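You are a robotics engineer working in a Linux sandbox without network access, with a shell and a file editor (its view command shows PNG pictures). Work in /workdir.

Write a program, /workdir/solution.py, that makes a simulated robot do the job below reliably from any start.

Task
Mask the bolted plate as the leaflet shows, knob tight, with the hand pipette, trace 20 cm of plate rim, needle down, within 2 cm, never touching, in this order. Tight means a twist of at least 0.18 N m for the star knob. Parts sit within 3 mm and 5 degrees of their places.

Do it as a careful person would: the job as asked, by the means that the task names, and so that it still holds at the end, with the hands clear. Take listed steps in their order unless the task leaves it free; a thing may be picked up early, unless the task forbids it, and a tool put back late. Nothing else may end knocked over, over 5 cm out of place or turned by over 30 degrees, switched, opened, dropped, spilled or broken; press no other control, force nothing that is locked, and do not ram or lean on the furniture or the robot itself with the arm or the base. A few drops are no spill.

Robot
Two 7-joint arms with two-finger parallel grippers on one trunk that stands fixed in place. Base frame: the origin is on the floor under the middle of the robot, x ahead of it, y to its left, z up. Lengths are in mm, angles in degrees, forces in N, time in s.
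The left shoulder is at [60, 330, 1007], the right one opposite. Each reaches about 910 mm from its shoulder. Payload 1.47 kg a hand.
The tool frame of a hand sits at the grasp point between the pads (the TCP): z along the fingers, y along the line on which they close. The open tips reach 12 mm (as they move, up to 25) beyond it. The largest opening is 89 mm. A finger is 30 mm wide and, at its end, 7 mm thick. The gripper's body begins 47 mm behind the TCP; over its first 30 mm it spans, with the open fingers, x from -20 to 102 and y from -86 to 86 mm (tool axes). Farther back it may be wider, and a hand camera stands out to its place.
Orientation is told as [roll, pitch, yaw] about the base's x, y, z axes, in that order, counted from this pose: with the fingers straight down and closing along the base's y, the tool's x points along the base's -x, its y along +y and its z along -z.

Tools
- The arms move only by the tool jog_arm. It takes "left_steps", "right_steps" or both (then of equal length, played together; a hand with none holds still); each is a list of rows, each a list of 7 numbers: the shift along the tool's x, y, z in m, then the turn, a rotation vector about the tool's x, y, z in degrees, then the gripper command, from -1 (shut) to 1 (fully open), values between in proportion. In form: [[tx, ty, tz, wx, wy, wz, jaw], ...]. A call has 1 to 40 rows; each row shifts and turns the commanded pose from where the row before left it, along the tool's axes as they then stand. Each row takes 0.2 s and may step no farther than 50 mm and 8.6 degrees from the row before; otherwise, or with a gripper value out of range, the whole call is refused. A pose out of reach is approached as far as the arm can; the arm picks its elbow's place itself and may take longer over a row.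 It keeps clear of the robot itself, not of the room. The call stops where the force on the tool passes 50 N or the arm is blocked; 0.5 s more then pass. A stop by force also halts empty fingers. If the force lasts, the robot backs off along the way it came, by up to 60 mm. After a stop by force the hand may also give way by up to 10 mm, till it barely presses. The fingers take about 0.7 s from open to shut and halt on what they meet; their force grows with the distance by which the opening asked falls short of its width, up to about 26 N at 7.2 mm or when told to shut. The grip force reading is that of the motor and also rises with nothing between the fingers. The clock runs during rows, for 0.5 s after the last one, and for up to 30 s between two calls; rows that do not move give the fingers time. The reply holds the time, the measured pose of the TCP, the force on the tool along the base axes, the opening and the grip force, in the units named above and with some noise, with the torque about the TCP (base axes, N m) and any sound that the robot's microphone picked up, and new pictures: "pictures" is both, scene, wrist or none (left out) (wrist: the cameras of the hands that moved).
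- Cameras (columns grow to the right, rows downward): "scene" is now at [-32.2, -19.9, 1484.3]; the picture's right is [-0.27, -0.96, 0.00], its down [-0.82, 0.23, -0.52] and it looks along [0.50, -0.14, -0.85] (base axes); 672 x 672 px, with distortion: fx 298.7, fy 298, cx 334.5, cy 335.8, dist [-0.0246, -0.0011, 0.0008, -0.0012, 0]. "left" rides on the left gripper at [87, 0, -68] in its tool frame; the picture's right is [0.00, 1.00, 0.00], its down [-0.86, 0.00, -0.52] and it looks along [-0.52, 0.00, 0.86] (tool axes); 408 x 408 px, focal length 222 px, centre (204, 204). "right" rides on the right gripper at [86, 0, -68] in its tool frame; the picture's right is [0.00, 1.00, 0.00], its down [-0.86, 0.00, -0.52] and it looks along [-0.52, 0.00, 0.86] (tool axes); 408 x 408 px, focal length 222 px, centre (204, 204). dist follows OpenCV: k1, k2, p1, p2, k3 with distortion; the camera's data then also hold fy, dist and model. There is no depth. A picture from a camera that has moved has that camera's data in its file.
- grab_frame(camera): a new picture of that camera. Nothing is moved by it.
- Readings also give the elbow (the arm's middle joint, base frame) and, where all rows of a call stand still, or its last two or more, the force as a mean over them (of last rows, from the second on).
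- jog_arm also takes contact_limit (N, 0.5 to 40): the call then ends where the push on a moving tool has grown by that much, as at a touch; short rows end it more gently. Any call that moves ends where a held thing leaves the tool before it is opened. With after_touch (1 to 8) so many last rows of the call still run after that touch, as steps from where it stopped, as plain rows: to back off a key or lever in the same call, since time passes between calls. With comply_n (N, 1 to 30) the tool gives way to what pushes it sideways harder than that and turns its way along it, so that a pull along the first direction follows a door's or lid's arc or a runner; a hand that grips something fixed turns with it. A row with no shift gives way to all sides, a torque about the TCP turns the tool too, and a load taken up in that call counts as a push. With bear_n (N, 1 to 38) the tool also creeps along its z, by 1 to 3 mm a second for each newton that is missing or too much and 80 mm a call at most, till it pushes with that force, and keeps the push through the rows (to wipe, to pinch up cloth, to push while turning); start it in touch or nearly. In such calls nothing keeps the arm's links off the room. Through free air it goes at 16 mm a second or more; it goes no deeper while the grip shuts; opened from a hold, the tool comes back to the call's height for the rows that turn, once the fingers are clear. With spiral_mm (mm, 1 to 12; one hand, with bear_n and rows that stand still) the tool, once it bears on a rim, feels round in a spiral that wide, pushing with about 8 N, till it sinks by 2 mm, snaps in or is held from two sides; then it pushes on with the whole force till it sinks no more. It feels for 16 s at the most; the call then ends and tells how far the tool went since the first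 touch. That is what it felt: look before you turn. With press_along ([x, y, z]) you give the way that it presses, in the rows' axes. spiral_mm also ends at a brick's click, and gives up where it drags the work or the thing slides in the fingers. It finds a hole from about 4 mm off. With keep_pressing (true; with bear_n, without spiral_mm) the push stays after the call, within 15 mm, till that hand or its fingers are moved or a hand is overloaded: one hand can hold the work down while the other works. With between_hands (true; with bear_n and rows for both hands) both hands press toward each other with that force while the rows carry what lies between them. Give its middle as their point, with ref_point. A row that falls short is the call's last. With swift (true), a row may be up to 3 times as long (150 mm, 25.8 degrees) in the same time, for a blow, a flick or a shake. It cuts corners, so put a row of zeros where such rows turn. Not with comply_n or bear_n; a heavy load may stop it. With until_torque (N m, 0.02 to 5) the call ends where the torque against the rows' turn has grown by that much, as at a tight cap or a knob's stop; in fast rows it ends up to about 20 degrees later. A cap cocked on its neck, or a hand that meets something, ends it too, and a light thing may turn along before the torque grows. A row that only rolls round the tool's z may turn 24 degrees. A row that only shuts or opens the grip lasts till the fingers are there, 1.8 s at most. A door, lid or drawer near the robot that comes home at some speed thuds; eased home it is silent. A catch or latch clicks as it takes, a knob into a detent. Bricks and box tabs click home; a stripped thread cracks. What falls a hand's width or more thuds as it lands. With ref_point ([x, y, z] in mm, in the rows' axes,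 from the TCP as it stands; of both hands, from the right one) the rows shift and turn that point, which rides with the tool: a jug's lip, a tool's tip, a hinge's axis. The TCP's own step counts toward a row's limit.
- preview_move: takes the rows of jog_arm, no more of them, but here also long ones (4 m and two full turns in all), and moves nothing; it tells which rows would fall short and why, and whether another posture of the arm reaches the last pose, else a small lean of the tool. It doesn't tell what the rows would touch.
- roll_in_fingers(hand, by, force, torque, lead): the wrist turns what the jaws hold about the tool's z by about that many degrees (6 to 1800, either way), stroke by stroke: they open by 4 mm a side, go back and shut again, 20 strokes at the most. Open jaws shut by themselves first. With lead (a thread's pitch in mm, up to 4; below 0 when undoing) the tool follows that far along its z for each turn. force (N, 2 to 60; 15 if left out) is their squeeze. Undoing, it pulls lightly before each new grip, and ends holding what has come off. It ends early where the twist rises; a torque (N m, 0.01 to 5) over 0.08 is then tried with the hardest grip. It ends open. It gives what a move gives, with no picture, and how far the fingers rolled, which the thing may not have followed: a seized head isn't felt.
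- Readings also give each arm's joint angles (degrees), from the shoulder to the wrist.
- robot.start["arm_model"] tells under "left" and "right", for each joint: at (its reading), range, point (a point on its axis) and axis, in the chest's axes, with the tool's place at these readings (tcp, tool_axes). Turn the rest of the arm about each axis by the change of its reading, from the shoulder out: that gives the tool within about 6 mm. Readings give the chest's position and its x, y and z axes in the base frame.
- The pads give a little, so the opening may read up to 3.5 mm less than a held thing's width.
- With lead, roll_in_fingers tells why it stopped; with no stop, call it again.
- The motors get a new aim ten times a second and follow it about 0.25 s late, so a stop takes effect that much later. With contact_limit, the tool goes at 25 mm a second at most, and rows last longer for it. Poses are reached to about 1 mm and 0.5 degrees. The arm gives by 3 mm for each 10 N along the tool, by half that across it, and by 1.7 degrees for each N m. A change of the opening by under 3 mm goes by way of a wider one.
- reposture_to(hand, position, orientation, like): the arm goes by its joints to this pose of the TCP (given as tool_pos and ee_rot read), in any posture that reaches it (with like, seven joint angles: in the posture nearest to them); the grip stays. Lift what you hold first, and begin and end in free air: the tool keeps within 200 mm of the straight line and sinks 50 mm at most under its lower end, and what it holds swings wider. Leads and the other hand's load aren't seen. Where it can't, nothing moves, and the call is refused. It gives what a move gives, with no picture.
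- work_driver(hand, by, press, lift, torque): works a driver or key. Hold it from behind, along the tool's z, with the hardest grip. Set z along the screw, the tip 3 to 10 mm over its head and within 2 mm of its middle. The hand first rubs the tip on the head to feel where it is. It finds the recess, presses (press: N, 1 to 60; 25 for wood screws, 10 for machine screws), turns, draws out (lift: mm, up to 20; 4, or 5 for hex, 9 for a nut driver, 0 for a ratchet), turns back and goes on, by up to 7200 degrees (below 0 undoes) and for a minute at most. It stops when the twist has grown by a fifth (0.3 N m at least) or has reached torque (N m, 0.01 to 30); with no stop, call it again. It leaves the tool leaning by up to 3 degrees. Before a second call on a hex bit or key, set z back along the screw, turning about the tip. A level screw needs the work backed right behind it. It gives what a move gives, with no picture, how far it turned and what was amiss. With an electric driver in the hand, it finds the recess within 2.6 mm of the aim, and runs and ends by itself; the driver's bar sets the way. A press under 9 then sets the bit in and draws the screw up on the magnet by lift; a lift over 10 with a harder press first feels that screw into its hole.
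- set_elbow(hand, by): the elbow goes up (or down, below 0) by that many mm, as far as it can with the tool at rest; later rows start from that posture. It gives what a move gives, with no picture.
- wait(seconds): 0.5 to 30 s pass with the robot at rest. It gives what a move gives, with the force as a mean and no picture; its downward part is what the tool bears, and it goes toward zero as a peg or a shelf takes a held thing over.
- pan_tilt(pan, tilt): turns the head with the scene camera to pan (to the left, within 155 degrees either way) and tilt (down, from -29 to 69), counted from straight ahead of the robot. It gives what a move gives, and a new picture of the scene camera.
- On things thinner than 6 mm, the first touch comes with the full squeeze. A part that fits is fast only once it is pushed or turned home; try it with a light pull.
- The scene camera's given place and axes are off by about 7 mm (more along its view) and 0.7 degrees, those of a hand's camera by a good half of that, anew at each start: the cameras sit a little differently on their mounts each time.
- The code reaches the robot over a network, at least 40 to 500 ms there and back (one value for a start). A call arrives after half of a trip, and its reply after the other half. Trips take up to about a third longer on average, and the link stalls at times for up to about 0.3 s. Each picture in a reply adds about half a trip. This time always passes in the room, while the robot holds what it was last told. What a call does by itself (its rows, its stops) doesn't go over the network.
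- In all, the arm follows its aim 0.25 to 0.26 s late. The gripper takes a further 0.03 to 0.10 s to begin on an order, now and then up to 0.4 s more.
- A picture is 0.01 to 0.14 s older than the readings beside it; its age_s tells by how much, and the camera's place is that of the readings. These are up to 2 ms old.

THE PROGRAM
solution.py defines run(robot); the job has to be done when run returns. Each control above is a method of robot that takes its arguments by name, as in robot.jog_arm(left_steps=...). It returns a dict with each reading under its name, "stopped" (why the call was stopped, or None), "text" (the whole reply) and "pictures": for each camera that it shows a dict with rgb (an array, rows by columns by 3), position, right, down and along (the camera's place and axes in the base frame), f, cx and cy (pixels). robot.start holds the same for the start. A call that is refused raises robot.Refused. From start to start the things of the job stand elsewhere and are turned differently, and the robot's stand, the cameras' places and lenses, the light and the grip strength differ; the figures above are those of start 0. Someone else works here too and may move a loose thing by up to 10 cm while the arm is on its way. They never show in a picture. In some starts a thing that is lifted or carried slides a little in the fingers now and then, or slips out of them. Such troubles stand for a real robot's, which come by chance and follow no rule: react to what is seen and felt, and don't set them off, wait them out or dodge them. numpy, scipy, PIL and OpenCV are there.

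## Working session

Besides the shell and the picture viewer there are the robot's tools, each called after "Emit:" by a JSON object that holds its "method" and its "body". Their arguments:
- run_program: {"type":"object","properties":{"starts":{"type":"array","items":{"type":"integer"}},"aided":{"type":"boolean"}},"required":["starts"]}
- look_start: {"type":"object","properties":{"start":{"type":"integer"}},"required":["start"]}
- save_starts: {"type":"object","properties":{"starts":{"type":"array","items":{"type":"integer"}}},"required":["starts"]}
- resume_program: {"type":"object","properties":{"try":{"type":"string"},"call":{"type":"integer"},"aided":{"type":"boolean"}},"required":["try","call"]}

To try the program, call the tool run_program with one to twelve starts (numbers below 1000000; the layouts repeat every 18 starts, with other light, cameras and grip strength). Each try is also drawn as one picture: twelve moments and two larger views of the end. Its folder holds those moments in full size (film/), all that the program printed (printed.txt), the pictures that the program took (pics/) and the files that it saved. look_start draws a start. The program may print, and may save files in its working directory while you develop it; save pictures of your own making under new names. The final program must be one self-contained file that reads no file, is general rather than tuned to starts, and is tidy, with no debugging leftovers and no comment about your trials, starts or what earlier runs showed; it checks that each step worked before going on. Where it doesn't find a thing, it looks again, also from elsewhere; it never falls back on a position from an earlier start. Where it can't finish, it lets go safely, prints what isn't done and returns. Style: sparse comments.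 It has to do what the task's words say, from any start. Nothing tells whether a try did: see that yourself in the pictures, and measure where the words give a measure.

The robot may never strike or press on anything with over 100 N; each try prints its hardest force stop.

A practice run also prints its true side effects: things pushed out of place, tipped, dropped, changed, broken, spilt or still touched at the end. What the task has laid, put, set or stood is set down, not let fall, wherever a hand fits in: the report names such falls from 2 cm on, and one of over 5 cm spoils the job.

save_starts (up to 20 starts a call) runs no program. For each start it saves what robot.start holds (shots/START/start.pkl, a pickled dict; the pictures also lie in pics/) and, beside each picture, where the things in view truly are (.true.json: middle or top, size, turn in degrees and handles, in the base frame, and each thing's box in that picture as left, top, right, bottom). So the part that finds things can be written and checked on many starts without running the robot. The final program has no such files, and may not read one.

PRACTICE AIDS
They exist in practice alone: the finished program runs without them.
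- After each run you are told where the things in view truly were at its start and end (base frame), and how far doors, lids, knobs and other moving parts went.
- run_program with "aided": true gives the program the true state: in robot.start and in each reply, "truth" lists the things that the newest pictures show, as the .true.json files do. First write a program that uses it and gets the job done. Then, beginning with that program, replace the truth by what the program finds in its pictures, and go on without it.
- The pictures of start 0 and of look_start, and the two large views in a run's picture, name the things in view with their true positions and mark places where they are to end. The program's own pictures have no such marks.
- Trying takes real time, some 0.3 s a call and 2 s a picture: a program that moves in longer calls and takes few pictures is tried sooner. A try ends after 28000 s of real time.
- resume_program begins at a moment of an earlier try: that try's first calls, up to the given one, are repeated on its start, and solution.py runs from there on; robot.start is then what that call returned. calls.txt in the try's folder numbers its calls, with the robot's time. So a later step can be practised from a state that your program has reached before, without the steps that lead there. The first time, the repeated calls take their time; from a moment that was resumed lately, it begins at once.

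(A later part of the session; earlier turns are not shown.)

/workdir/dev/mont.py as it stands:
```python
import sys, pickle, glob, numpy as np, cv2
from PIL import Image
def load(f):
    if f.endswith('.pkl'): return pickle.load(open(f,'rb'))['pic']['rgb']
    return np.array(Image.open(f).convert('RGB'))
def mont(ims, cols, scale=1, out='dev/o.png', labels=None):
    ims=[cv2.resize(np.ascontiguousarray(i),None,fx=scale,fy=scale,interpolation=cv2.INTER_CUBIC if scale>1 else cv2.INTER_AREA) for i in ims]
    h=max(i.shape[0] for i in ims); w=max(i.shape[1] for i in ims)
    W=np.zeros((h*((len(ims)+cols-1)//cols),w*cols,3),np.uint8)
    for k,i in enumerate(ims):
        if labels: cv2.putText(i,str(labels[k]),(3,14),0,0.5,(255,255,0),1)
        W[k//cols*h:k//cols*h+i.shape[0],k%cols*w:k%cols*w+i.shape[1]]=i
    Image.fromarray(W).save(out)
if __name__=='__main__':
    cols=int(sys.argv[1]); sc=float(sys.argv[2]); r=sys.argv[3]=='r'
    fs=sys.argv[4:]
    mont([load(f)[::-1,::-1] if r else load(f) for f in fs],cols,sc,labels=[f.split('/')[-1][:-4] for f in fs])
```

Emit:
{"method": "run_program", "body": {"starts": [0,3,4,7,10,13], "aided": true}}

```text
start 0: the program ran to its end; ended at 842 s after 242 calls; force stops 6, the hardest at 64 N; side effects: mask plug is still touched; picture: runs/036_start0/film.png
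truly, at the start (base frame, mm): masking disc middle [495.0, 219.0, 751.0], turned -85.0 degrees; star knob middle [416.0, -610.0, 752.0], turned -111.0 degrees; masking bung middle [270.0, 282.0, 762.0], turned -89.0 degrees; masking bung middle [271.0, 234.0, 762.0], turned -89.0 degrees; masking bung middle [272.0, 186.0, 762.0], turned -89.0 degrees; masking bung middle [318.0, 283.0, 762.0], turned -89.0 degrees; masking bung middle [319.0, 235.0, 762.0], turned -89.0 degrees; masking bung middle [320.0, 187.0, 762.0], turned -89.0 degrees; masking bung middle [366.0, 285.0, 762.0], turned -89.0 degrees; masking bung middle [367.0, 237.0, 762.0], turned -89.0 degrees; masking bung middle [368.0, 189.0, 762.0], turned -89.0 degrees; hand pipette middle [343.0, -444.0, 757.0], turned -90.0 degrees; bolted seat plate middle [413.0, -150.0, 791.0], turned -90.0 degrees; plug rack middle [319.0, 235.0, 748.0], turned -89.0 degrees; leaflet middle [732.0, 76.0, 873.0], turned -102.0 degrees
truly, at the end (base frame, mm): masking disc middle [416.0, -150.0, 784.0], turned -101.0 degrees; star knob middle [415.0, -150.0, 807.0], turned -117.0 degrees; masking bung middle [269.0, 282.0, 762.0], turned -89.0 degrees; masking bung middle [450.0, -366.0, 750.0], turned 143.0 degrees; masking bung middle [317.0, 283.0, 762.0], turned -89.0 degrees; masking bung middle [319.0, 235.0, 762.0], turned -89.0 degrees; masking bung middle [407.0, -400.0, 794.0], turned 60.0 degrees; masking bung middle [365.0, 285.0, 762.0], turned -89.0 degrees; masking bung middle [367.0, 237.0, 762.0], turned -89.0 degrees; masking bung middle [368.0, 189.0, 762.0], turned -89.0 degrees; hand pipette middle [343.0, -444.0, 757.0], turned -90.0 degrees; bolted seat plate middle [413.0, -150.0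, 791.0], turned -90.0 degrees
Trying again: the red bung could not be picked up again.
Trying again: the red bung could not be picked up again.
Trying again: the red bung could not be picked up again.
Trying again: the red bung could not be picked up again.
Trying again: the right hand fell short: stopped in row 3 (right hand): the force on the tool passed its limit at 50 N (the readings are from after the stop); the commanded pose is now the measured one.
Trying again: the right hand fell short: stopped in row 2 (right hand): the force on the tool passed its limit at 53 N (the readings are from after the stop); the commanded pose is now the measured one.
cpu 114 sim 842.0 pics 68

start 3: the program ran to its end; ended at 943 s after 341 calls; force stops 0; side effects: none; picture: runs/036_start3/film.png
truly, at the start (base frame, mm): masking disc middle [702.0, 202.0, 751.0], turned -93.0 degrees; star knob middle [471.0, -553.0, 752.0], turned -120.0 degrees; masking bung middle [423.0, 269.0, 762.0], turned -98.0 degrees; masking bung middle [416.0, 222.0, 762.0], turned -98.0 degrees; masking bung middle [409.0, 174.0, 762.0], turned -98.0 degrees; masking bung middle [470.0, 262.0, 762.0], turned -98.0 degrees; masking bung middle [463.0, 215.0, 762.0], turned -98.0 degrees; masking bung middle [457.0, 167.0, 762.0], turned -98.0 degrees; masking bung middle [518.0, 256.0, 762.0], turned -98.0 degrees; masking bung middle [511.0, 208.0, 762.0], turned -98.0 degrees; masking bung middle [504.0, 161.0, 762.0], turned -98.0 degrees; hand pipette middle [658.0, -402.0, 757.0], turned -78.0 degrees; bolted seat plate middle [563.0, -100.0, 791.0], turned -90.0 degrees; plug rack middle [463.0, 215.0, 748.0], turned -98.0 degrees
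truly, at the end (base frame, mm): masking disc middle [565.0, -100.0, 784.0], turned -88.0 degrees; star knob middle [565.0, -100.0, 807.0], turned -117.0 degrees; masking bung middle [423.0, 270.0, 762.0], turned -97.0 degrees; masking bung middle [416.0, 223.0, 762.0], turned 88.0 degrees; masking bung middle [674.0, -100.0, 790.0], turned 47.0 degrees; masking bung middle [471.0, 263.0, 762.0], turned -97.0 degrees; masking bung middle [665.0, -48.0, 790.0], turned -67.0 degrees; masking bung middle [691.0, -3.0, 810.0], turned 161.0 degrees; masking bung middle [518.0, 257.0, 762.0], turned -97.0 degrees; masking bung middle [511.0, 210.0, 762.0], turned 97.0 degrees; masking bung middle [506.0, 162.0, 762.0], turned -98.0 degrees; hand pipette middle [658.0, -402.0, 757.0], turned -78.0 degrees; bolted seat plate middle [563.0, -100.0, 791.0], turned -90.0 degrees
Trying again: the red bung slipped out of the fingers.
Trying again: the red bung slipped out of the fingers.
cpu 95 sim 942.4 pics 85

start 4: the program ran to its end; ended at 1163 s after 446 calls; force stops 0; side effects: none; picture: runs/036_start4/film.png
truly, at the start (base frame, mm): masking disc middle [615.0, 48.0, 751.0], turned -74.0 degrees; star knob middle [330.0, -646.0, 752.0], turned -99.0 degrees; masking bung middle [329.0, 76.0, 762.0], turned -102.0 degrees; masking bung middle [319.0, 29.0, 762.0], turned -102.0 degrees; masking bung middle [309.0, -18.0, 762.0], turned -102.0 degrees; masking bung middle [376.0, 66.0, 762.0], turned -102.0 degrees; masking bung middle [366.0, 19.0, 762.0], turned -102.0 degrees; masking bung middle [356.0, -28.0, 762.0], turned -102.0 degrees; masking bung middle [423.0, 55.0, 762.0], turned -102.0 degrees; masking bung middle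 [413.0, 9.0, 762.0], turned -102.0 degrees; masking bung middle [402.0, -38.0, 762.0], turned -102.0 degrees; hand pipette middle [555.0, -652.0, 757.0], turned -72.0 degrees; bolted seat plate middle [462.0, -300.0, 791.0], turned -90.0 degrees; plug rack middle [366.0, 19.0, 748.0], turned -102.0 degrees; leaflet middle [738.0, -329.0, 873.0], turned -110.0 degrees
truly, at the end (base frame, mm): masking disc middle [464.0, -300.0, 784.0], turned -106.0 degrees; star knob middle [465.0, -300.0, 807.0], turned -61.0 degrees; masking bung middle [574.0, -300.0, 790.0], turned 78.0 degrees; masking bung middle [565.0, -248.0, 790.0], turned 133.0 degrees; masking bung middle [310.0, -18.0, 762.0], turned -103.0 degrees; masking bung middle [377.0, 65.0, 762.0], turned -102.0 degrees; masking bung middle [367.0, 18.0, 762.0], turned -102.0 degrees; masking bung middle [357.0, -29.0, 762.0], turned -102.0 degrees; masking bung middle [591.0, -203.0, 810.0], turned 76.0 degrees; masking bung middle [414.0, 8.0, 762.0], turned -102.0 degrees; masking bung middle [403.0, -39.0, 762.0], turned -102.0 degrees; hand pipette middle [555.0, -652.0, 757.0], turned -72.0 degrees; bolted seat plate middle [462.0, -300.0, 791.0], turned -90.0 degrees
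Trying again: the red bung slipped out of the fingers.
cpu 128 sim 1163.1 pics 106

start 7: the program ran to its end; ended at 1156 s after 407 calls; force stops 0; side effects: none; picture: runs/036_start7/film.png
truly, at the start (base frame, mm): masking disc middle [493.0, 226.0, 751.0], turned -77.0 degrees; star knob middle [416.0, -575.0, 752.0], turned -106.0 degrees; masking bung middle [251.0, 247.0, 762.0], turned -84.0 degrees; masking bung middle [256.0, 199.0, 762.0], turned -84.0 degrees; masking bung middle [261.0, 152.0, 762.0], turned -84.0 degrees; masking bung middle [299.0, 252.0, 762.0], turned -84.0 degrees; masking bung middle [304.0, 204.0, 762.0], turned -84.0 degrees; masking bung middle [308.0, 156.0, 762.0], turned -84.0 degrees; masking bung middle [347.0, 257.0, 762.0], turned -84.0 degrees; masking bung middle [351.0, 209.0, 762.0], turned -84.0 degrees; masking bung middle [356.0, 161.0, 762.0], turned -84.0 degrees; hand pipette middle [459.0, -509.0, 757.0], turned -85.0 degrees; bolted seat plate middle [413.0, -150.0, 791.0], turned -90.0 degrees; plug rack middle [304.0, 204.0, 748.0], turned -84.0 degrees; leaflet middle [735.0, 4.0, 873.0], turned -84.0 degrees
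truly, at the end (base frame, mm): masking disc middle [415.0, -150.0, 784.0], turned -91.0 degrees; star knob middle [486.0, -456.0, 757.0], turned 154.0 degrees; masking bung middle [524.0, -150.0, 790.0], turned -67.0 degrees; masking bung middle [257.0, 199.0, 762.0], turned -61.0 degrees; masking bung middle [262.0, 151.0, 762.0], turned -84.0 degrees; masking bung middle [300.0, 252.0, 762.0], turned -84.0 degrees; masking bung middle [515.0, -98.0, 790.0], turned -111.0 degrees; masking bung middle [541.0, -53.0, 810.0], turned 158.0 degrees; masking bung middle [347.0, 257.0, 762.0], turned -84.0 degrees; masking bung middle [352.0, 209.0, 762.0], turned -84.0 degrees; masking bung middle [357.0, 161.0, 762.0], turned -84.0 degrees; hand pipette middle [459.0, -509.0, 757.0], turned -85.0 degrees; bolted seat plate middle [413.0, -150.0, 791.0], turned -90.0 degrees
Trying again: the knob slipped out of the fingers.
Trying again: the knob slipped out of the fingers.
cpu 322 sim 1156.2 pics 111

start 10: the program ran to its end; ended at 1679 s after 575 calls; force stops 0; side effects: none; picture: runs/036_start10/film.png
truly, at the start (base frame, mm): masking disc middle [516.0, 213.0, 751.0], turned -100.0 degrees; star knob middle [383.0, -547.0, 752.0], turned -103.0 degrees; masking bung middle [283.0, 300.0, 762.0], turned -101.0 degrees; masking bung middle [274.0, 252.0, 762.0], turned -101.0 degrees; masking bung middle [266.0, 205.0, 762.0], turned -101.0 degrees; masking bung middle [330.0, 291.0, 762.0], turned -101.0 degrees; masking bung middle [322.0, 244.0, 762.0], turned -101.0 degrees; masking bung middle [313.0, 197.0, 762.0], turned -101.0 degrees; masking bung middle [378.0, 282.0, 762.0], turned -101.0 degrees; masking bung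 middle [369.0, 235.0, 762.0], turned -101.0 degrees; masking bung middle [360.0, 188.0, 762.0], turned -101.0 degrees; hand pipette middle [340.0, -478.0, 757.0], turned -97.0 degrees; bolted seat plate middle [413.0, -150.0, 791.0], turned -90.0 degrees; leaflet middle [746.0, -127.0, 873.0], turned -94.0 degrees; plug rack middle [322.0, 244.0, 748.0], turned -101.0 degrees
truly, at the end (base frame, mm): masking disc middle [415.0, -149.0, 784.0], turned -96.0 degrees; star knob middle [415.0, -362.0, 754.0], turned 129.0 degrees; masking bung middle [282.0, 302.0, 762.0], turned -101.0 degrees; masking bung middle [273.0, 255.0, 762.0], turned -101.0 degrees; masking bung middle [265.0, 207.0, 762.0], turned 56.0 degrees; masking bung middle [515.0, -98.0, 790.0], turned 119.0 degrees; masking bung middle [524.0, -150.0, 790.0], turned -73.0 degrees; masking bung middle [541.0, -53.0, 810.0], turned 109.0 degrees; masking bung middle [376.0, 284.0, 762.0], turned -101.0 degrees; masking bung middle [367.0, 237.0, 762.0], turned -101.0 degrees; masking bung middle [359.0, 190.0, 762.0], turned -101.0 degrees; hand pipette middle [340.0, -478.0, 757.0], turned -97.0 degrees; bolted seat plate middle [413.0, -150.0, 791.0], turned -90.0 degrees
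Trying again: the knob could not be picked up again.
Trying again: the knob could not be picked up again.
Trying again: the green bung slipped out of the fingers.
cpu 536 sim 1679.2 pics 168

start 13: the program ran to its end; ended at 632 s after 230 calls; force stops 1, the hardest at 61 N; side effects: none; picture: runs/036_start13/film.png
truly, at the start (base frame, mm): masking disc middle [548.0, 166.0, 751.0], turned -116.0 degrees; star knob middle [249.0, -452.0, 752.0], turned -54.0 degrees; masking bung middle [258.0, 283.0, 762.0], turned -76.0 degrees; masking bung middle [269.0, 237.0, 762.0], turned -76.0 degrees; masking bung middle [280.0, 190.0, 762.0], turned -76.0 degrees; masking bung middle [305.0, 295.0, 762.0], turned -76.0 degrees; masking bung middle [316.0, 248.0, 762.0], turned -76.0 degrees; masking bung middle [327.0, 201.0, 762.0], turned -76.0 degrees; masking bung middle [351.0, 306.0, 762.0], turned -76.0 degrees; masking bung middle [362.0, 259.0, 762.0], turned -76.0 degrees; masking bung middle [374.0, 213.0, 762.0], turned -76.0 degrees; hand pipette middle [448.0, -443.0, 757.0], turned -59.0 degrees; bolted seat plate middle [413.0, -150.0, 791.0], turned -90.0 degrees; plug rack middle [316.0, 248.0, 748.0], turned -76.0 degrees; leaflet middle [705.0, -176.0, 873.0], turned -80.0 degrees
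truly, at the end (base frame, mm): masking disc middle [415.0, -151.0, 784.0], turned -132.0 degrees; star knob middle [415.0, -150.0, 807.0], turned -62.0 degrees; masking bung middle [259.0, 285.0, 762.0], turned -77.0 degrees; masking bung middle [524.0, -150.0, 790.0], turned -163.0 degrees; masking bung middle [515.0, -98.0, 790.0], turned 157.0 degrees; masking bung middle [305.0, 296.0, 762.0], turned -77.0 degrees; masking bung middle [316.0, 249.0, 762.0], turned -77.0 degrees; masking bung middle [541.0, -53.0, 810.0], turned 86.0 degrees; masking bung middle [352.0, 307.0, 762.0], turned -77.0 degrees; masking bung middle [363.0, 260.0, 762.0], turned -77.0 degrees; masking bung middle [374.0, 214.0, 762.0], turned -77.0 degrees; hand pipette middle [463.0, -427.0, 757.0], turned -58.0 degrees; bolted seat plate middle [413.0, -150.0, 791.0], turned -90.0 degrees
cpu 52 sim 632.0 pics 54
```

```bash
cd /workdir; for d in runs/036*; do echo == $d; grep -E "DROP|STEP|AGAIN|fallen|grasp failed|handover|Traceback" $(find $d -name log.txt) | cut -c1-130; done
```

```text
== runs/036_start0
[15] STEP OK disc
[20] STEP OK knob
[22] DROP red bung -84 -13 [ 440.1 -394.9  763.7]
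[28] fallen red bung [ 427.7 -394.8  739.7] [ 436.2 -404.   751.7   21.5  -90.6   36.4]
[29] grasp failed 34.5
[29] AGAIN the red bung could not be picked up again
[35] fallen red bung [ 436.2 -404.   739.7] [ 436.2 -403.9  751.6   21.9  -90.3   37.1]
[36] grasp failed 34.3
[36] AGAIN the red bung could not be picked up again
[42] fallen red bung [ 436.2 -403.9  739.7] [ 436.  -404.1  751.1   21.8  -90.5   36.4]
[43] grasp failed 34.8
[43] AGAIN the red bung could not be picked up again
[43] STEP FAILED the red bung could not be picked up again
[45] DROP red bung -82 -11 [ 446.4 -391.9  763.7]
[51] fallen red bung [ 326.4 -372.1  815.1] [ 436.1 -404.   751.4   21.6  -89.8   38.2]
[52] grasp failed 34.4
[52] AGAIN the red bung could not be picked up again
[58] fallen red bung [ 436.1 -404.   739.7] [ 436.  -404.   751.3   21.5  -89.9   38.2]
[59] grasp failed 34.9
[59] AGAIN the red bung could not be picked up again
[65] fallen red bung [ 436.  -404.   739.7] [ 435.9 -404.1  751.8   21.6  -90.3   37.2]
[66] grasp failed 34.3
[66] AGAIN the red bung could not be picked up again
[66] STEP FAILED the red bung could not be picked up again
[68] AGAIN the right hand fell short: stopped in row 3 (right hand): the force on the tool passed its limit at 50 N (the readings 
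[68] AGAIN the right hand fell short: stopped in row 2 (right hand): the force on the tool passed its limit at 53 N (the readings 
[68] AGAIN the right hand fell short: stopped in row 2 (right hand): the force on the tool passed its limit at 51 N (the readings 
[68] STEP FAILED the right hand fell short: stopped in row 2 (right hand): the force on the tool passed its limit at 51 N (the rea
== runs/036_start10
[15] STEP OK disc
[18] DROP knob -85 3 [ 431.4 -381.6  763.5]
[21] fallen knob [ 463.1 -365.9  820.7] False
[25] fallen knob [ 391.8 -356.1  745.8] False
[28] fallen knob [ 443.8 -149.8  769.5] False
[31] fallen knob [ 505.4 -497.9  739.5] False
[34] fallen knob [ 667.2 -405.4  739.5] False
[40] fallen knob [ 277.4 -482.9  739.5] [ 422.  -366.9  748.1  -30.7   18.    93.4]
[40] AGAIN the knob could not be picked up again
[43] fallen knob [ 422.  -366.9  816.2] False
[50] fallen knob [535.  -36.2 814.7] False
[53] fallen knob [ 443.8 -149.8  769.5] False
[56] fallen knob [ 505.4 -497.9  739.5] False
[62] fallen knob [ 277.4 -482.9  739.5] [ 419.7 -361.2  743.8  -56.8  -35.4   74.3]
[62] AGAIN the knob could not be picked up again
[65] fallen knob [ 419.7 -361.2  814.2] False
[72] fallen knob [ 559.8 -155.9  819.5] False
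[75] fallen knob [ 443.8 -149.8  769.5] False
[78] fallen knob [ 505.4 -497.9  739.5] False
[84] fallen knob [ 277.4 -482.9  739.5] [ 423.8 -367.3  749.7  -73.1   15.8   66.4]
[84] AGAIN the knob could not be picked up again
[84] STEP FAILED the knob could not be picked up again
[86] DROP red bung 130 -8 [250.1  48.6 763.5]
[92] fallen red bung [291.9  -9.2 787.5] [249.6  58.1 752.   -5.3  96.8 -24.5]
[100] fallen red bung [ 382.9 -547.   739.5] [ 385.4 -546.   751.9   70.6  -66.8  -23.7]
[102] handover 1.5 90 [ 488.2   42.5 1000.    50.    -0.    47.5] [ 451.9  -37.8 1016.4  -53.7   -0.2   37.9]
[109] STEP OK red bung
[111] DROP red bung 132 1 [248.1  33.5 762.9]
[117] fallen red bung [255.2  92.6 739.5] [230.3  47.4 751.6 -96.9  -0.8 -24.6]
[125] fallen red bung [515.3 214.1 739.5] [513.2 212.9 751.5 -97.1  -0.1 -24.1]
[127] handover 5.2 225 [ 534.    38.2 1000.    50.     0.   -98.2] [ 489.9  -36.  1015.1  -36.2  -32.3    2. ]
[134] STEP OK red bung
[136] DROP green bung 107 -27 [333.2 106.3 762.9]
[142] fallen green bung [331.8 130.  739.5] [323.4 132.2 753.   62.   74.4 -25. ]
[144] handover 3.2 285 [ 488.2  -42.5 1000.   -50.     0.   -47.5] [ 460.    38.7 1020.9   36.9   -0.1  -23.6]
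[149] AGAIN the green bung slipped out of the fingers
[152] fallen green bung [481.8 -28.1 783.9] False
[159] fallen green bung [451.6 262.9 763.1] [454.4 269.5 753.1  -7.1 -96.6 -24.9]
[161] handover 1.6 270 [ 488.2  -42.5 1000.   -50.     0.   -47.5] [ 457.4   37.9 1011.2   53.9   -0.1  -38. ]
[168] STEP OK green bung
== runs/036_start13
[15] STEP OK disc
[22] STEP OK knob
[26] STEP OK red bung
[28] DROP red bung -120 -20 [ 281.3 -383.4  763.2]
[34] fallen red bung [ 243.9 -361.6  739.2] [ 280.4 -380.1  749.9   -0.5   -0.5  100. ]
[37] STEP OK red bung
[39] DROP green bung -104 -27 [ 352.2 -409.3  763.2]
[45] fallen green bung [ 347.5 -360.8  810.3] [ 353.5 -419.6  753.2   55.3  -79.4  -25.1]
[47] handover 3.2 60 [ 488.4   42.5 1000.    50.    -0.    47.5] [ 458.8  -38.1 1019.6  -39.9    0.3    7.7]
[54] STEP OK green bung
== runs/036_start3
[15] STEP OK disc
[20] STEP OK knob
[22] DROP red bung -111 -16 [ 471.6 -340.7  763.8]
[28] fallen red bung [ 466.  -371.9  739.8] [ 494.8 -339.3  752.4   70.7  -66.7  -23.6]
[29] AGAIN the red bung slipped out of the fingers
[35] fallen red bung [ 467.4 -549.2  739.8] [ 469.8 -533.9  752.   -41.9   87.7  -23.5]
[37] handover 2.7 270 [ 534.1   38.2 1000.    70.     0.   -98.2] [ 492.9  -36.2 1029.1  -32.6  -31.4   37.8]
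[44] STEP OK red bung
[46] DROP red bung -106 2 [ 497.1 -328.5  763.8]
[52] fallen red bung [ 466.9 -302.8  809.2] [ 498.6 -341.3  752.1   15.7  -96.1  -22.9]
[53] AGAIN the red bung slipped out of the fingers
[59] fallen red bung [ 471.2 -537.8  739.8] [ 411.  -468.   752.2  -67.7   69.5  -24.4]
[61] handover 2.8 270 [ 534.1   38.2 1000.    70.     0.   -98.2] [ 493.4  -36.  1022.8  -32.9  -30.8   37.8]
[68] STEP OK red bung
[70] DROP green bung 85 -23 [583.7 157.5 763.2]
[76] fallen green bung [540.6 211.6 739.8] [585.5 173.  753.  -18.4  94.9 -25.4]
[78] handover 6.5 105 [ 534.1  -38.2 1000.   -50.    -0.    98.2] [ 494.1   36.2 1014.7   35.8  -32.3  -32.4]
[85] STEP OK green bung
== runs/036_start4
[15] STEP OK disc
[20] STEP OK knob
[22] DROP red bung -78 -20 [ 515.6 -546.5  763.4]
[28] fallen red bung [ 475.3 -554.1  739.4] [ 519.2 -564.8  752.4  -58.6  -76.5  -26.6]
[36] fallen red bung [614.6  47.1 739.4] [614.3  45.1 751.6 -59.5 -76.9 -23.5]
[37] AGAIN the red bung slipped out of the fingers
[40] fallen red bung [478.5   0.2 739.4] False
[47] fallen red bung [412.4 208.5 763.7] [420.1 216.7 751.4 -75.6 -61.  -23.8]
[49] handover 2.6 90 [ 534.2  -38.1 1000.   -70.    -0.    98.1] [ 492.4   36.1 1025.3   32.9  -31.1  -37.7]
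[56] STEP OK red bung
[58] DROP red bung -107 -1 [ 392.4 -531.8  763.4]
[64] fallen red bung [ 420.3 -537.8  739.4] [ 392.  -549.3  752.2   64.5  -72.   -25.7]
[72] fallen red bung [ 329.3 -646.5  739.4] [ 328.8 -645.7  751.7   71.8   65.2  -24.4]
[74] handover 2.7 270 [ 534.3   38.2 1000.    70.     0.   -98.2] [ 493.2  -36.  1025.1  -33.   -30.5   37.5]
[81] STEP OK red bung
[83] DROP green bung -118 11 [ 353.1 -508.1  763.4]
[89] fallen green bung [ 363.4 -474.9  797.5] [ 349.2 -526.1  754.5  -86.5  -43.9  -24.3]
[97] fallen green bung [614.6  47.1 739.4] [615.4  47.4 753.3 -91.5  31.3 -25.3]
[99] handover 5.3 240 [ 534.3   38.2 1000.    50.     0.   -98.2] [ 492.4  -36.3 1016.4  -36.1  -32.5   17.2]
[106] STEP OK green bung
== runs/036_start7
[15] STEP OK disc
[18] AGAIN the knob slipped out of the fingers
[24] fallen knob [ 463.7 -266.6  778.9] False
[28] fallen knob [533.9 -36.3 814.6] False
[31] fallen knob [ 444.3 -149.9  769.5] False
[37] fallen knob [ 508.5 -497.5  739.5] [ 472.5 -409.4  739.8    0.7    4.4   99.9]
[38] AGAIN the knob slipped out of the fingers
[43] fallen knob [ 477.8 -418.5  739.5] [ 491.9 -444.9  756.6  -43.5  -90.    -1.6]
[44] grasp failed 30.2
[44] AGAIN the knob could not be picked up again
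[44] STEP FAILED the knob could not be picked up again
[46] DROP red bung -82 -18 [ 451.4 -398.5  763.5]
[52] fallen red bung [ 503.9 -358.2  739.5] [ 432.2 -393.2  752.5  -96.6   -4.9  -25.3]
[60] fallen red bung [493.3 226.5 739.5] [492.8 226.2 751.3 -71.   66.4 -23.5]
[62] handover 2.9 90 [ 534.2  -38.2 1000.   -70.    -0.    98.2] [ 491.5   36.1 1024.    32.8  -31.3  -38. ]
[69] STEP OK red bung
[71] DROP red bung 120 -11 [285.   74.1 763.5]
[77] fallen red bung [306.7  31.6 800.7] [279.   90.9 752.1 -76.8  59.9 -22.7]
[79] handover 4.4 45 [ 488.1   42.5 1000.    50.    -0.    47.5] [ 459.1  -38.5 1021.7  -40.3   -0.1   -6.7]
[86] STEP OK red bung
[88] DROP green bung 89 11 [418.6  76.2 763.1]
[94] fallen green bung [405.9 111.9 739.5] [407.7  99.5 753.4  14.3  95.3 -26.6]
[102] fallen green bung [493.3 226.5 739.5] [492.2 225.1 753.1 -53.8  80.5 -25. ]
[104] handover 3.0 90 [ 534.2  -38.2 1000.   -70.    -0.    98.2] [ 491.9   35.8 1024.6   32.8  -30.9  -37.6]
[111] STEP OK green bung
```

```bash
cd /workdir; s(){ awk "/^PIC $2 /,/^PIC $3 /" $(find runs/036_start$1 -name log.txt) | grep -v '^ *\(inf\|[0-9][0-9]\.\).* inf.*[^]]$' | sed 's/ inf//g; s/stopped in row/ROW/; s/the force on the tool//; s/  */ /g' | cut -c1-215; echo; }; s 0 27 29; s 0 67 99 | head -22;  s 3 27 29; grep -B4 -A3 "passed its limit" $(find runs/036_start13 -name log.txt) | cut -c1-230
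```

```text
PIC 27 right
[28] fallen red bung [ 427.7 -394.8 739.7] [ 436.2 -404. 751.7 21.5 -90.6 36.4]
[28] plan stray red bung right [ 
 41.3 ] [384.4 -11.8 772.7 19. -0.6 -79.8]
jog_arm r 25 t 437.9 [434.5, -427.3, 825.0] [0.5, -19.0, 88.2] F [-0.5, 0.4, 0.1] gap 34.5 q [6, 4, -29, 138, 26, 49, 50] 
jog_arm r 2 t 439.3 [435.8, -423.1, 815.3] [-0.1, -18.8, 88.5] F [-0.9, -1.1, -0.4] gap 34.5 q [7, 5, -29, 139, 28, 47, 48] 
jog_arm r 10 {'contact_limit': 6} t 442.2 [436.9, -408.4, 772.4] [0.0, -18.8, 88.5] F [0.3, -0.5, -0.3] gap 34.5 q [11, 12, -30, 140, 38, 42, 42] 
PIC 28 right
[29] close red bung [ 437.9 -409.4 754.1] err [-0.1 0.6 1.1] 12.5 0.1 0.1 -0.6
[29] grasp failed 34.5
jog_arm r 5 t 444.8 [436.7, -426.6, 825.6] [-0.2, -18.8, 88.5] F [0.0, -0.5, 0.4] gap 34.5 q [11, 4, -33, 138, 27, 48, 49] 
[29] AGAIN the red bung could not be picked up again
jog_arm r 8 t 447.3 [441.5, -458.4, 898.4] [0.2, -0.4, 61.2] F [-0.6, 0.1, -0.4] gap 34.5 q [7, -8, -26, 137, -4, 51, 103] 
jog_arm r 1 t 448.8 [441.5, -458.5, 898.4] [0.2, -0.4, 61.2] F [-0.4, 0.1, 0.0] gap 88.3 q [7, -8, -26, 137, -4, 51, 103] 
PIC 29 right

PIC 67 right
[68] close green bung [319.2 187.1 761.7] err [-0.8 0.1 -0.3] 85.8 -0.1 0.3 -0.2
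jog_arm r 1 t 810.1 [319.3, 187.2, 785.4] [-0.2, 0.0, -89.7] F [0.3, 0.1, 0.0] gap 16.5 q [41, 37, 26, 101, -21, 47, -14] 
jog_arm r 1 t 811.7 [319.3, 187.2, 785.4] [-0.2, 0.0, -89.7] F [-0.2, 0.5, -1.0] gap 16.5 q [41, 37, 26, 101, -21, 47, -14] 
jog_arm r 7 t 814.1 [319.6, 186.5, 839.4] [-0.3, 0.0, -89.7] F [0.4, 0.5, 0.0] gap 16.5 q [39, 32, 28, 100, -18, 53, -16] 
jog_arm r 32 t 821.6 [459.2, -437.1, 807.6] [53.2, -30.6, 59.9] F [-0.6, -0.7, 1.4] gap 16.5 q [-20, 47, -11, 85, 26, 106, 67] 
jog_arm r 7 t 824.0 [431.8, -408.4, 785.8] [52.6, -29.9, 59.9] F [0.5, -7.1, 18.2] gap 16.5 q [-17, 43, -11, 97, 26, 98, 66] 
jog_arm r 2 t 825.3 [432.0, -408.2, 785.7] [53.0, -29.9, 59.7] F [-0.9, -18.7, 36.4] gap 16.5 q [-17, 43, -11, 97, 26, 98, 66] 
jog_arm r 27 t 828.2 [424.6, -397.2, 793.8] [54.8, -29.9, 59.4] F [2.0, -1.1, -2.1] gap 16.5 q [-57, 49, 38, 100, 2, 92, 89] ROW 3 (right hand): passed its limit at 50 N (the readings are from after the stop); the c
[68] AGAIN the right hand fell short: ROW 3 (right hand): passed its limit at 50 N (the readings are from after the stop); the commanded pose is now the measured one
set_elbow r 0 {'by': 150} t 830.2 [424.5, -397.6, 794.1] [54.6, -29.9, 59.5] F [-0.6, -0.9, -3.4] gap 16.5 q [-47, 44, 26, 100, 9, 93, 82] 
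jog_arm r 28 t 832.1 [423.5, -402.4, 797.3] [53.8, -28.6, 59.2] F [0.5, -3.4, -4.1] gap 16.5 q [-57, 47, 38, 101, 2, 92, 89] ROW 2 (right hand): passed its limit at 53 N (the readings are from after the stop); the c
[68] AGAIN the right hand fell short: ROW 2 (right hand): passed its limit at 53 N (the readings are from after the stop); the commanded pose is now the measured one
set_elbow r 0 {'by': 150} t 833.9 [423.5, -402.5, 797.4] [53.9, -28.7, 59.1] F [1.6, -2.6, -3.7] gap 16.5 q [-47, 43, 25, 101, 9, 93, 83] 
jog_arm r 28 t 835.9 [423.0, -404.2, 798.6] [52.8, -27.5, 59.0] F [2.3, -3.9, -6.3] gap 16.5 q [-57, 46, 38, 102, 2, 91, 90] ROW 2 (right hand): passed its limit at 51 N (the readings are from after the stop); the c
[68] AGAIN the right hand fell short: ROW 2 (right hand): passed its limit at 51 N (the readings are from after the stop); the commanded pose is now the measured one
[68] STEP FAILED the right hand fell short: ROW 2 (right hand): passed its limit at 51 N (the readings are from after the stop); the commanded pose is now the measured one
set_elbow r 0 {'by': 150} t 837.5 [422.9, -404.3, 798.7] [52.9, -27.6, 58.9] F [0.8, -4.0, -4.0] gap 16.5 q [-44, 41, 22, 102, 11, 92, 82] 
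jog_arm r 40 t 839.0 [420.7, -409.4, 803.1] [51.8, -26.4, 58.8] F [1.4, -3.0, -4.3] gap 16.5 q [-44, 39, 21, 103, 11, 91, 82] ROW 3 (right hand): passed its limit at 55 N (the readings are from after the stop); the 
jog_arm r 40 t 840.7 [419.0, -413.6, 807.5] [49.2, -24.6, 59.1] F [2.0, -4.3, -6.1] gap 16.5 q [-44, 36, 20, 105, 11, 89, 82] ROW 3 (right hand): passed its limit at 64 N (the readings are from after the stop); the 
jog_arm r 14 t 842.0 [418.2, -414.1, 808.3] [47.7, -23.4, 59.0] F [1.7, -2.6, -4.8] gap 16.5 q [-44, 34, 20, 107, 11, 88, 83] ROW 2 (right hand): passed its limit at 51 N (the readings are from after the stop); the 

PIC 27 right
[28] fallen red bung [ 466. -371.9 739.8] [ 494.8 -339.3 752.4 70.7 -66.7 -23.6]
[28] plan stray red bung right [ 
 47. 49.7 48.7 57.6 52.5 ] [437.4 -2.1 773. 33.5 -18. 63.8]
jog_arm r 9 t 395.4 [481.8, -376.4, 816.7] [0.6, 37.9, -117.9] F [0.2, 0.3, 0.4] gap 45.2 q [-8, 8, -13, 140, 62, 46, -132] 
jog_arm r 2 t 396.5 [484.0, -370.7, 807.8] [-0.3, 38.1, -118.4] F [-0.2, 0.0, -0.4] gap 45.2 q [-8, 10, -12, 140, 63, 45, -133] 
jog_arm r 10 {'contact_limit': 6} t 399.2 [497.4, -346.1, 773.0] [-0.2, 37.6, -118.7] F [1.2, 0.0, -1.3] gap 45.2 q [-6, 16, -9, 138, 72, 41, -138] 
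PIC 28 right
[29] close red bung [ 499.1 -343.3 751. ] err [ 0.1 -0.3 1. ] 100.0 -0.1 -0.1 -0.2
jog_arm r 1 t 400.5 [497.3, -346.3, 772.9] [-0.1, 37.6, -118.7] F [-0.1, 0.8, 0.2] gap 33.4 q [-6, 16, -9, 138, 72, 41, -138] 
jog_arm r 1 t 401.6 [497.3, -346.3, 772.8] [-0.1, 37.6, -118.7] F [0.8, -0.5, -0.6] gap 33.4 q [-6, 16, -9, 138, 72, 41, -138] 
jog_arm r 9 t 404.1 [482.8, -383.4, 823.6] [-0.1, 37.6, -118.7] F [0.6, -0.5, 0.2] gap 33.4 q [-8, 7, -13, 139, 60, 47, -130] 
jog_arm r 23 t 409.7 [467.4, -549.2, 832.7] [-0.2, 37.3, 106.5] F [-0.7, -1.1, 0.4] gap 0.0 q [-16, 5, -6, 142, -75, 29, 118] ROW 23 (right hand): the held thing left the tool; the commanded pose is now the measured
[29] AGAIN the red bung slipped out of the fingers
jog_arm r 11 t 412.6 [469.1, -548.1, 900.0] [-0.1, 0.1, 51.6] F [0.8, -0.5, -0.2] gap 0.0 q [-21, 3, -7, 125, 0, 52, 100] 
jog_arm r 1 t 414.1 [468.9, -548.1, 900.0] [-0.1, 0.1, 51.6] F [-0.1, 0.0, -0.1] gap 88.8 q [-21, 3, -7, 125, 0, 52, 100] 
PIC 29 right

jog_arm r 1  t 333.4 [270.6, 235.0, 785.6] [0.1, -0.1, -90.1] F [-0.1, -0.2, 0.2] gap 13.5 q [47, 42, 27, 94, -24, 51, -6]  
jog_arm r 1  t 334.4 [270.6, 235.0, 785.6] [0.1, -0.1, -90.1] F [-1.1, 0.5, 0.0] gap 13.5 q [47, 42, 27, 94, -24, 51, -6]  
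jog_arm r 7  t 336.4 [271.3, 235.8, 839.9] [0.1, -0.1, -90.1] F [0.4, 0.8, -0.7] gap 13.5 q [46, 37, 29, 92, -21, 57, -8]  
jog_arm r 29  t 343.6 [435.3, -442.3, 814.4] [42.8, 26.1, -57.4] F [-0.1, 0.2, 0.4] gap 13.5 q [65, -38, -104, 145, 21, 34, -171]  
jog_arm r 7  t 345.9 [456.8, -415.8, 804.2] [43.5, 24.9, -56.8] F [-0.4, 1.2, 5.8] gap 13.5 q [69, -48, -106, 147, 7, 25, -160]  stopped in row 7 (right hand): the force on the tool passed its limit at 61 N (the readings are from 
jog_arm r 7  t 348.5 [457.9, -416.2, 1080.7] [43.2, 25.0, -57.1] F [0.2, -1.5, 0.1] gap 13.5 q [40, -46, -59, 131, 8, 60, -131]  
reposture_to r 0 {'position': [456.79999999999995, -415.8, 1080.0], 'orientation': [0.0, -1.2722218725854067e-14, 167.78797707427262], 'like': [-12.212022925727375, 0, 0, 110, 0, 75, 0]} t 351.8 [456.7, -415.9, 1079.7] [0.0, 0.2, 
jog_arm r 12  t 354.8 [496.2, -148.4, 854.3] [-0.1, 23.1, -179.7] F [-0.3, 0.3, 0.0] gap 13.5 q [-2, 2, 25, 143, -34, 16, 53]  
```

```bash
cd /workdir; s(){ awk "/^PIC $2 /,/^PIC $3 /" $(find runs/036_start$1 -name log.txt) | grep -v '^ *\(inf\|[0-9][0-9]\.\).* inf.*[^]]$' | sed 's/ inf//g; s/stopped in row/ROW/; s/the force on the tool//; s/  */ /g' | cut -c1-215; echo; }; s 3 52 53; s 7 17 18; s 7 36 38; s 7 42 44
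```

```text
PIC 52 right
[53] close red bung [ 499.6 -347.3 750.8] err [ 0.6 -0.3 0.8] 91.1 -0.5 0.5 3.1
jog_arm r 1 t 629.6 [499.4, -353.7, 773.7] [2.6, 42.9, -79.5] F [-0.5, 0.0, -0.3] gap 22.3 q [-35, 29, 16, 119, 35, 59, -144] 
jog_arm r 1 t 630.7 [499.4, -353.7, 773.7] [2.6, 42.9, -79.5] F [-0.1, 0.4, -0.6] gap 22.3 q [-35, 29, 16, 119, 36, 59, -144] 
jog_arm r 9 t 633.2 [493.7, -392.7, 823.7] [2.5, 42.9, -79.5] F [0.1, 0.5, 0.7] gap 22.3 q [-38, 24, 14, 117, 33, 68, -143] 
jog_arm r 29 t 639.7 [471.2, -537.8, 838.6] [5.0, 41.1, 104.5] F [-0.1, 0.1, -0.6] gap 0.1 q [-5, 7, -10, 139, -69, 40, 120] ROW 29 (right hand): the held thing left the tool; the commanded pose is now the measured 
[53] AGAIN the red bung slipped out of the fingers
jog_arm r 11 t 642.6 [471.4, -538.8, 902.1] [-0.1, -0.3, 53.0] F [-0.6, 0.1, -0.3] gap 0.1 q [-14, 3, -13, 125, 1, 52, 99] 
jog_arm r 1 t 644.1 [471.4, -538.8, 901.9] [-0.1, -0.2, 53.0] F [-0.2, 0.1, 0.1] gap 88.7 q [-14, 3, -13, 125, 1, 52, 99] 
PIC 53 right

PIC 17 right
[18] close knob [ 416.6 -575.2 751. ] err [ 0.6 -0.2 -1. ] 95.2 -0.4 0.1 -0.2
jog_arm r 1 t 146.7 [417.0, -575.1, 772.6] [0.0, 0.1, 163.6] F [-0.2, -0.3, 0.5] gap 33.1 q [-50, 14, 15, 137, -7, 30, -13] 
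jog_arm r 1 t 147.8 [417.0, -575.1, 772.7] [0.0, 0.1, 163.6] F [0.1, -0.7, 0.1] gap 33.1 q [-50, 14, 15, 137, -7, 30, -13] 
jog_arm r 7 t 149.9 [417.3, -574.7, 826.7] [0.0, 0.1, 163.6] F [0.0, 0.5, -1.0] gap 33.1 q [-51, 6, 16, 136, -3, 38, -16] 
jog_arm r 16 t 153.2 [463.7, -266.6, 899.4] [0.4, 0.1, 175.4] F [-0.5, 2.4, 0.6] gap 0.0 q [-26, -8, 35, 136, 6, 51, 9] thud ROW 13 (right hand): the held thing left the tool; the commanded pose is now the measured 
[18] AGAIN the knob slipped out of the fingers
jog_arm r 14 t 156.8 [464.7, -270.9, 938.8] [0.0, -0.2, 88.6] F [-0.5, -0.2, 0.8] gap 0.0 q [-33, -13, 39, 132, 10, 58, 92] 
jog_arm r 1 t 158.3 [464.5, -271.4, 938.7] [0.0, -0.3, 88.7] F [1.0, 0.7, -0.3] gap 88.8 q [-33, -13, 39, 132, 10, 58, 92] 
PIC 18 right

PIC 36 right
[37] fallen knob [ 508.5 -497.5 739.5] [ 472.5 -409.4 739.8 0.7 4.4 99.9]
[37] plan stray knob right [ 1.7 7.1 18.4 14.6 ] [424.3 -11.7 777.6 16.2 7.5 -57.6]
jog_arm r 23 t 413.8 [483.0, -431.5, 829.8] [1.5, -17.8, 110.4] F [0.2, -0.5, 0.0] gap 54.0 q [-16, 14, -4, 123, 16, 57, 40] 
jog_arm r 2 t 414.9 [481.5, -427.8, 820.8] [1.5, -17.8, 110.4] F [0.5, -0.7, 0.2] gap 54.0 q [-16, 14, -3, 124, 16, 56, 40] 
jog_arm r 10 {'contact_limit': 6} t 417.6 [475.3, -414.0, 777.6] [1.1, -17.6, 110.6] F [0.3, 0.3, -0.4] gap 54.0 q [-15, 18, -2, 127, 19, 48, 38] 
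PIC 37 right
[38] close knob [ 472.8 -409. 751.3] err [ 0.8 0. -0.7] 77.1 1.4 0.1 -0.5
jog_arm r 1 t 419.4 [475.4, -414.4, 777.8] [1.1, -17.6, 110.5] F [1.1, 0.1, 0.6] gap 33.5 q [-15, 18, -2, 127, 19, 48, 38] 
jog_arm r 1 t 421.1 [475.4, -414.4, 777.8] [1.1, -17.6, 110.5] F [-0.2, -0.1, -0.6] gap 33.5 q [-15, 18, -2, 127, 19, 48, 38] 
jog_arm r 7 t 423.3 [477.8, -418.5, 830.7] [0.9, -17.8, 110.6] F [0.4, -0.4, 1.0] gap 22.4 q [-15, 12, -3, 125, 17, 56, 40] 
[38] AGAIN the knob slipped out of the fingers
jog_arm r 10 t 424.2 [478.1, -419.1, 831.4] [0.8, -17.9, 110.7] F [0.2, -1.0, -0.4] gap 0.2 q [-15, 12, -3, 125, 17, 56, 40] ROW 1 (right hand): the held thing left the tool; the commanded pose is now the measured o
jog_arm r 11 t 427.1 [478.0, -419.1, 899.3] [-0.1, 0.1, 168.1] F [0.7, 0.0, -0.1] gap 0.2 q [-12, -3, 0, 132, 0, 51, 0] 
jog_arm r 1 t 428.6 [478.0, -419.2, 899.4] [-0.1, 0.1, 168.0] F [-0.4, 0.2, 0.0] gap 88.6 q [-12, -3, 0, 132, 0, 51, 0] 
PIC 38 right

PIC 42 right
[43] fallen knob [ 477.8 -418.5 739.5] [ 491.9 -444.9 756.6 -43.5 -90. -1.6]
[43] plan stray knob right [ 6.9 33.8 23.4 26.6 5.3 32.2 22.1 25.5 ] [457.2 -14.3 775.4 12.2 23.2 78.7]
jog_arm r 7 t 498.6 [525.1, -453.3, 824.8] [-26.5, 0.9, -115.7] F [0.7, -0.3, 0.2] gap 30.2 q [-16, 32, -2, 95, 6, 79, -84] 
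jog_arm r 2 t 499.7 [520.0, -452.5, 816.2] [-25.9, 1.1, -115.6] F [-0.6, -0.3, 0.3] gap 30.2 q [-16, 32, -2, 98, 6, 76, -84] 
jog_arm r 10 {'contact_limit': 6} t 502.4 [503.5, -442.6, 774.4] [-26.4, 0.9, -116.1] F [1.0, 0.2, 0.8] gap 30.2 q [-16, 33, -1, 103, 6, 70, -84] 
PIC 43 right
[44] close knob [ 486.8 -455.1 756.1] err [ 0.8 0.9 -0.9] 38.2 -0.3 -0.6 -0.2
[44] grasp failed 30.2
jog_arm r 5 t 504.6 [524.7, -455.2, 823.9] [-26.4, 0.9, -116.2] F [1.1, 0.3, -1.1] gap 30.2 q [-16, 32, -2, 95, 6, 79, -84] 
[44] AGAIN the knob could not be picked up again
[44] STEP FAILED the knob could not be picked up again
[44] plan red bung right 2.1 [252.6 245.1 755.5] [606.1 71.5 785. 0. 0. 18.5]
jog_arm r 29 t 513.3 [250.8, 244.7, 835.5] [0.1, -0.2, -90.0] F [0.0, 1.2, 0.2] gap 30.2 q [54, 36, 23, 91, -16, 56, -8] 
PIC 44 right
```

```bash
cd /workdir; f(){ find runs/036_start$1 -name "v_0$2_*.pkl"; }; python3 dev/mont.py 4 1 n $(f 0 25) $(f 0 26) $(f 0 27) $(f 0 28) $(f 7 40) $(f 7 41) $(f 7 42) $(f 7 43); awk "/^PIC 5[12] /,/^PIC 53 /" $(find runs/036_start3 -name log.txt) | sed 's/ inf//g;s/  */ /g' | head -8 | cut -c1-200; grep -h -A1 -E "close (red|green)" $(find runs/036_start{4,7,10} -name log.txt) | grep close | cut -c1-100 | head -50
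```

```text
PIC 51 right
[52] fallen red bung [ 466.9 -302.8 809.2] [ 498.6 -341.3 752.1 15.7 -96.1 -22.9]
[52] plan stray red bung right [ 31.5 33.6 31.5 ] [440.5 -3. 772.2 42.9 5.4 102.5]
jog_arm r 8 t 623.4 [503.5, -392.5, 814.0] [2.3, 43.6, -79.7] F [0.5, -0.4, -0.7] gap 33.8 q [-38, 27, 14, 114, 33, 68, -143] 
jog_arm r 2 t 624.5 [504.1, -383.0, 803.6] [1.9, 43.0, -79.4] F [0.1, 0.5, -1.1] gap 33.8 q [-37, 28, 15, 115, 33, 66, -143] 
jog_arm r 10 {'contact_limit': 6} t 627.1 [500.9, -351.6, 770.8] [2.1, 43.6, -79.8] F [-0.3, 0.4, -0.3] gap 33.8 q [-35, 30, 16, 118, 36, 60, -144] 
jog_arm r 2 {'contact_limit': 6} t 628.2 [499.3, -353.8, 773.6] [2.6, 42.9, -79.6] F [-0.3, -0.1, -0.5] gap 33.8 q [-35, 29, 16, 119, 36, 59, -144] 
PIC 52 right
[22]   close red bung [328.7  74.9 761.4] err [-0.3 -1.1 -0.6] 88.1 -0.7 -0.2 -0.0
[29]   close red bung [ 516.1 -568.8  750.9] err [0.1 0.2 0.9] 91.5 0.7 0.0 2.3
[37]   close red bung [611.3  40.8 750.2] err [ 0.3 -0.2  0.2] 95.7 1.2 -0.8 -0.1
[48]   close red bung [415.6 213.  749.8] err [-0.4 -1.  -0.2] 94.2 -0.5 -0.3 -0.2
[54]   close red bung [329.   75.6 761.4] err [-1.  -1.4 -0.6] 89.3 -1.4 -0.9 -0.5
[58]   close red bung [318.5  28.1 761.4] err [-0.5 -0.9 -0.6] 89.2 0.5 -0.4 -0.2
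[65]   close red bung [ 395.4 -554.2  750.5] err [-0.6 -1.2  0.5] 83.1 2.0 1.1 -1.0
[73]   close red bung [ 333.1 -641.5  750.4] err [0.1 0.5 0.4] 95.2 -0.2 0.5 0.6
[79]   close red bung [318.5  26.7 761.4] err [-0.5 -1.3 -0.6] 87.9 0.0 -1.6 -0.2
[83]   close green bung [422.5  54.1 761.4] err [-0.5 -0.9 -0.6] 86.4 0.0 -0.1 -0.9
[90]   close green bung [ 344.2 -528.7  752.8] err [-0.8 -0.7  0.8] 81.0 0.3 -0.9 0.2
[98]   close green bung [610.1  49.  752. ] err [ 0.1 -1.  -0. ] 90.6 0.3 0.4 -0.1
[104]   close green bung [424.2  54.  761.4] err [-0.8 -1.  -0.6] 85.8 -2.1 0.2 -0.8
[46]   close red bung [251.6 246.9 761.5] err [ 0.6 -0.1 -0.5] 89.5 1.1 -0.5 -0.2
[53]   close red bung [ 426.4 -393.5  751. ] err [0.4 0.5 1. ] 100.0 0.1 -0.9 -0.2
[61]   close red bung [488.5 230.3 749.6] err [-0.5  1.3 -0.4] 88.5 0.3 0.8 -0.1
[67]   close red bung [251.8 246.2 761.5] err [ 0.8  0.2 -0.5] 88.2 0.4 0.9 -0.7
[71]   close red bung [256.7 198.4 761.5] err [ 0.7 -0.6 -0.5] 89.9 0.8 -0.3 -0.6
[78]   close red bung [273.8  95.  750.9] err [-0.2  1.   0.9] 92.1 -0.8 -0.7 -0.8
[84]   close red bung [304.  204.6 761.5] err [-0.   0.6 -0.5] 83.3 -0.2 -0.3 0.8
[88]   close green bung [309.1 157.2 761.5] err [ 0.1  1.2 -0.5] 82.4 0.3 0.4 0.4
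[95]   close green bung [408.6 105.2 751.8] err [ 0.6  1.2 -0.2] 100.0 -0.4 0.0 -0.1
[103]   close green bung [489.  229.6 751.3] err [-0.   0.6 -0.7] 77.9 0.7 0.2 0.5
[109]   close green bung [309.2 156.7 761.5] err [ 0.2 -0.3 -0.5] 89.0 -0.4 -1.4 -0.5
[86]   close red bung [265.7 204.6 761.5] err [-0.3 -0.4 -0.5] 87.9 -0.1 1.2 -0.7
[93]   close red bung [249.6  64.  750.4] err [ 0.6 -0.   0.4] 93.1 -0.5 1.1 1.9
[101]   close red bung [ 389.8 -550.2  750.4] err [ 0.8 -0.2  0.4] 87.7 -0.6 1.4 2.8
[107]   close red bung [321.1 244.5 761.5] err [ 0.1  0.5 -0.5] 88.0 0.4 0.2 1.5
[111]   close red bung [329.9 291.8 761.5] err [-0.1  0.8 -0.5] 87.5 0.8 0.8 0.6
[118]   close red bung [225.   47.2 749.9] err [ 0.   0.2 -0.1] 94.7 0.7 0.3 3.4
[126]   close red bung [508.1 212.5 749.9] err [ 0.1  0.5 -0.1] 95.1 -0.0 -0.1 0.4
[132]   close red bung [328.7 292.6 761.5] err [-0.3  0.6 -0.5] 84.9 -0.4 0.2 -1.7
[136]   close green bung [311.9 199.3 761.5] err [-1.1  0.3 -0.5] 91.1 1.1 1.2 0.9
[143]   close green bung [327.3 136.6 752. ] err [0.3 0.6 0. ] 92.0 0.3 0.7 -0.5
[149]   close green bung [310.9 198.2 761.5] err [-0.1 -0.8 -0.5] 89.8 -0.8 -0.6 1.2
[160]   close green bung [454.1 263.8 751.8] err [ 0.1 -0.2 -0.2] 86.8 -1.0 -0.5 0.2
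[166]   close green bung [310.9 198.9 761.5] err [-0.1 -0.1 -0.5] 89.8 -0.8 -0.7 -0.7
```

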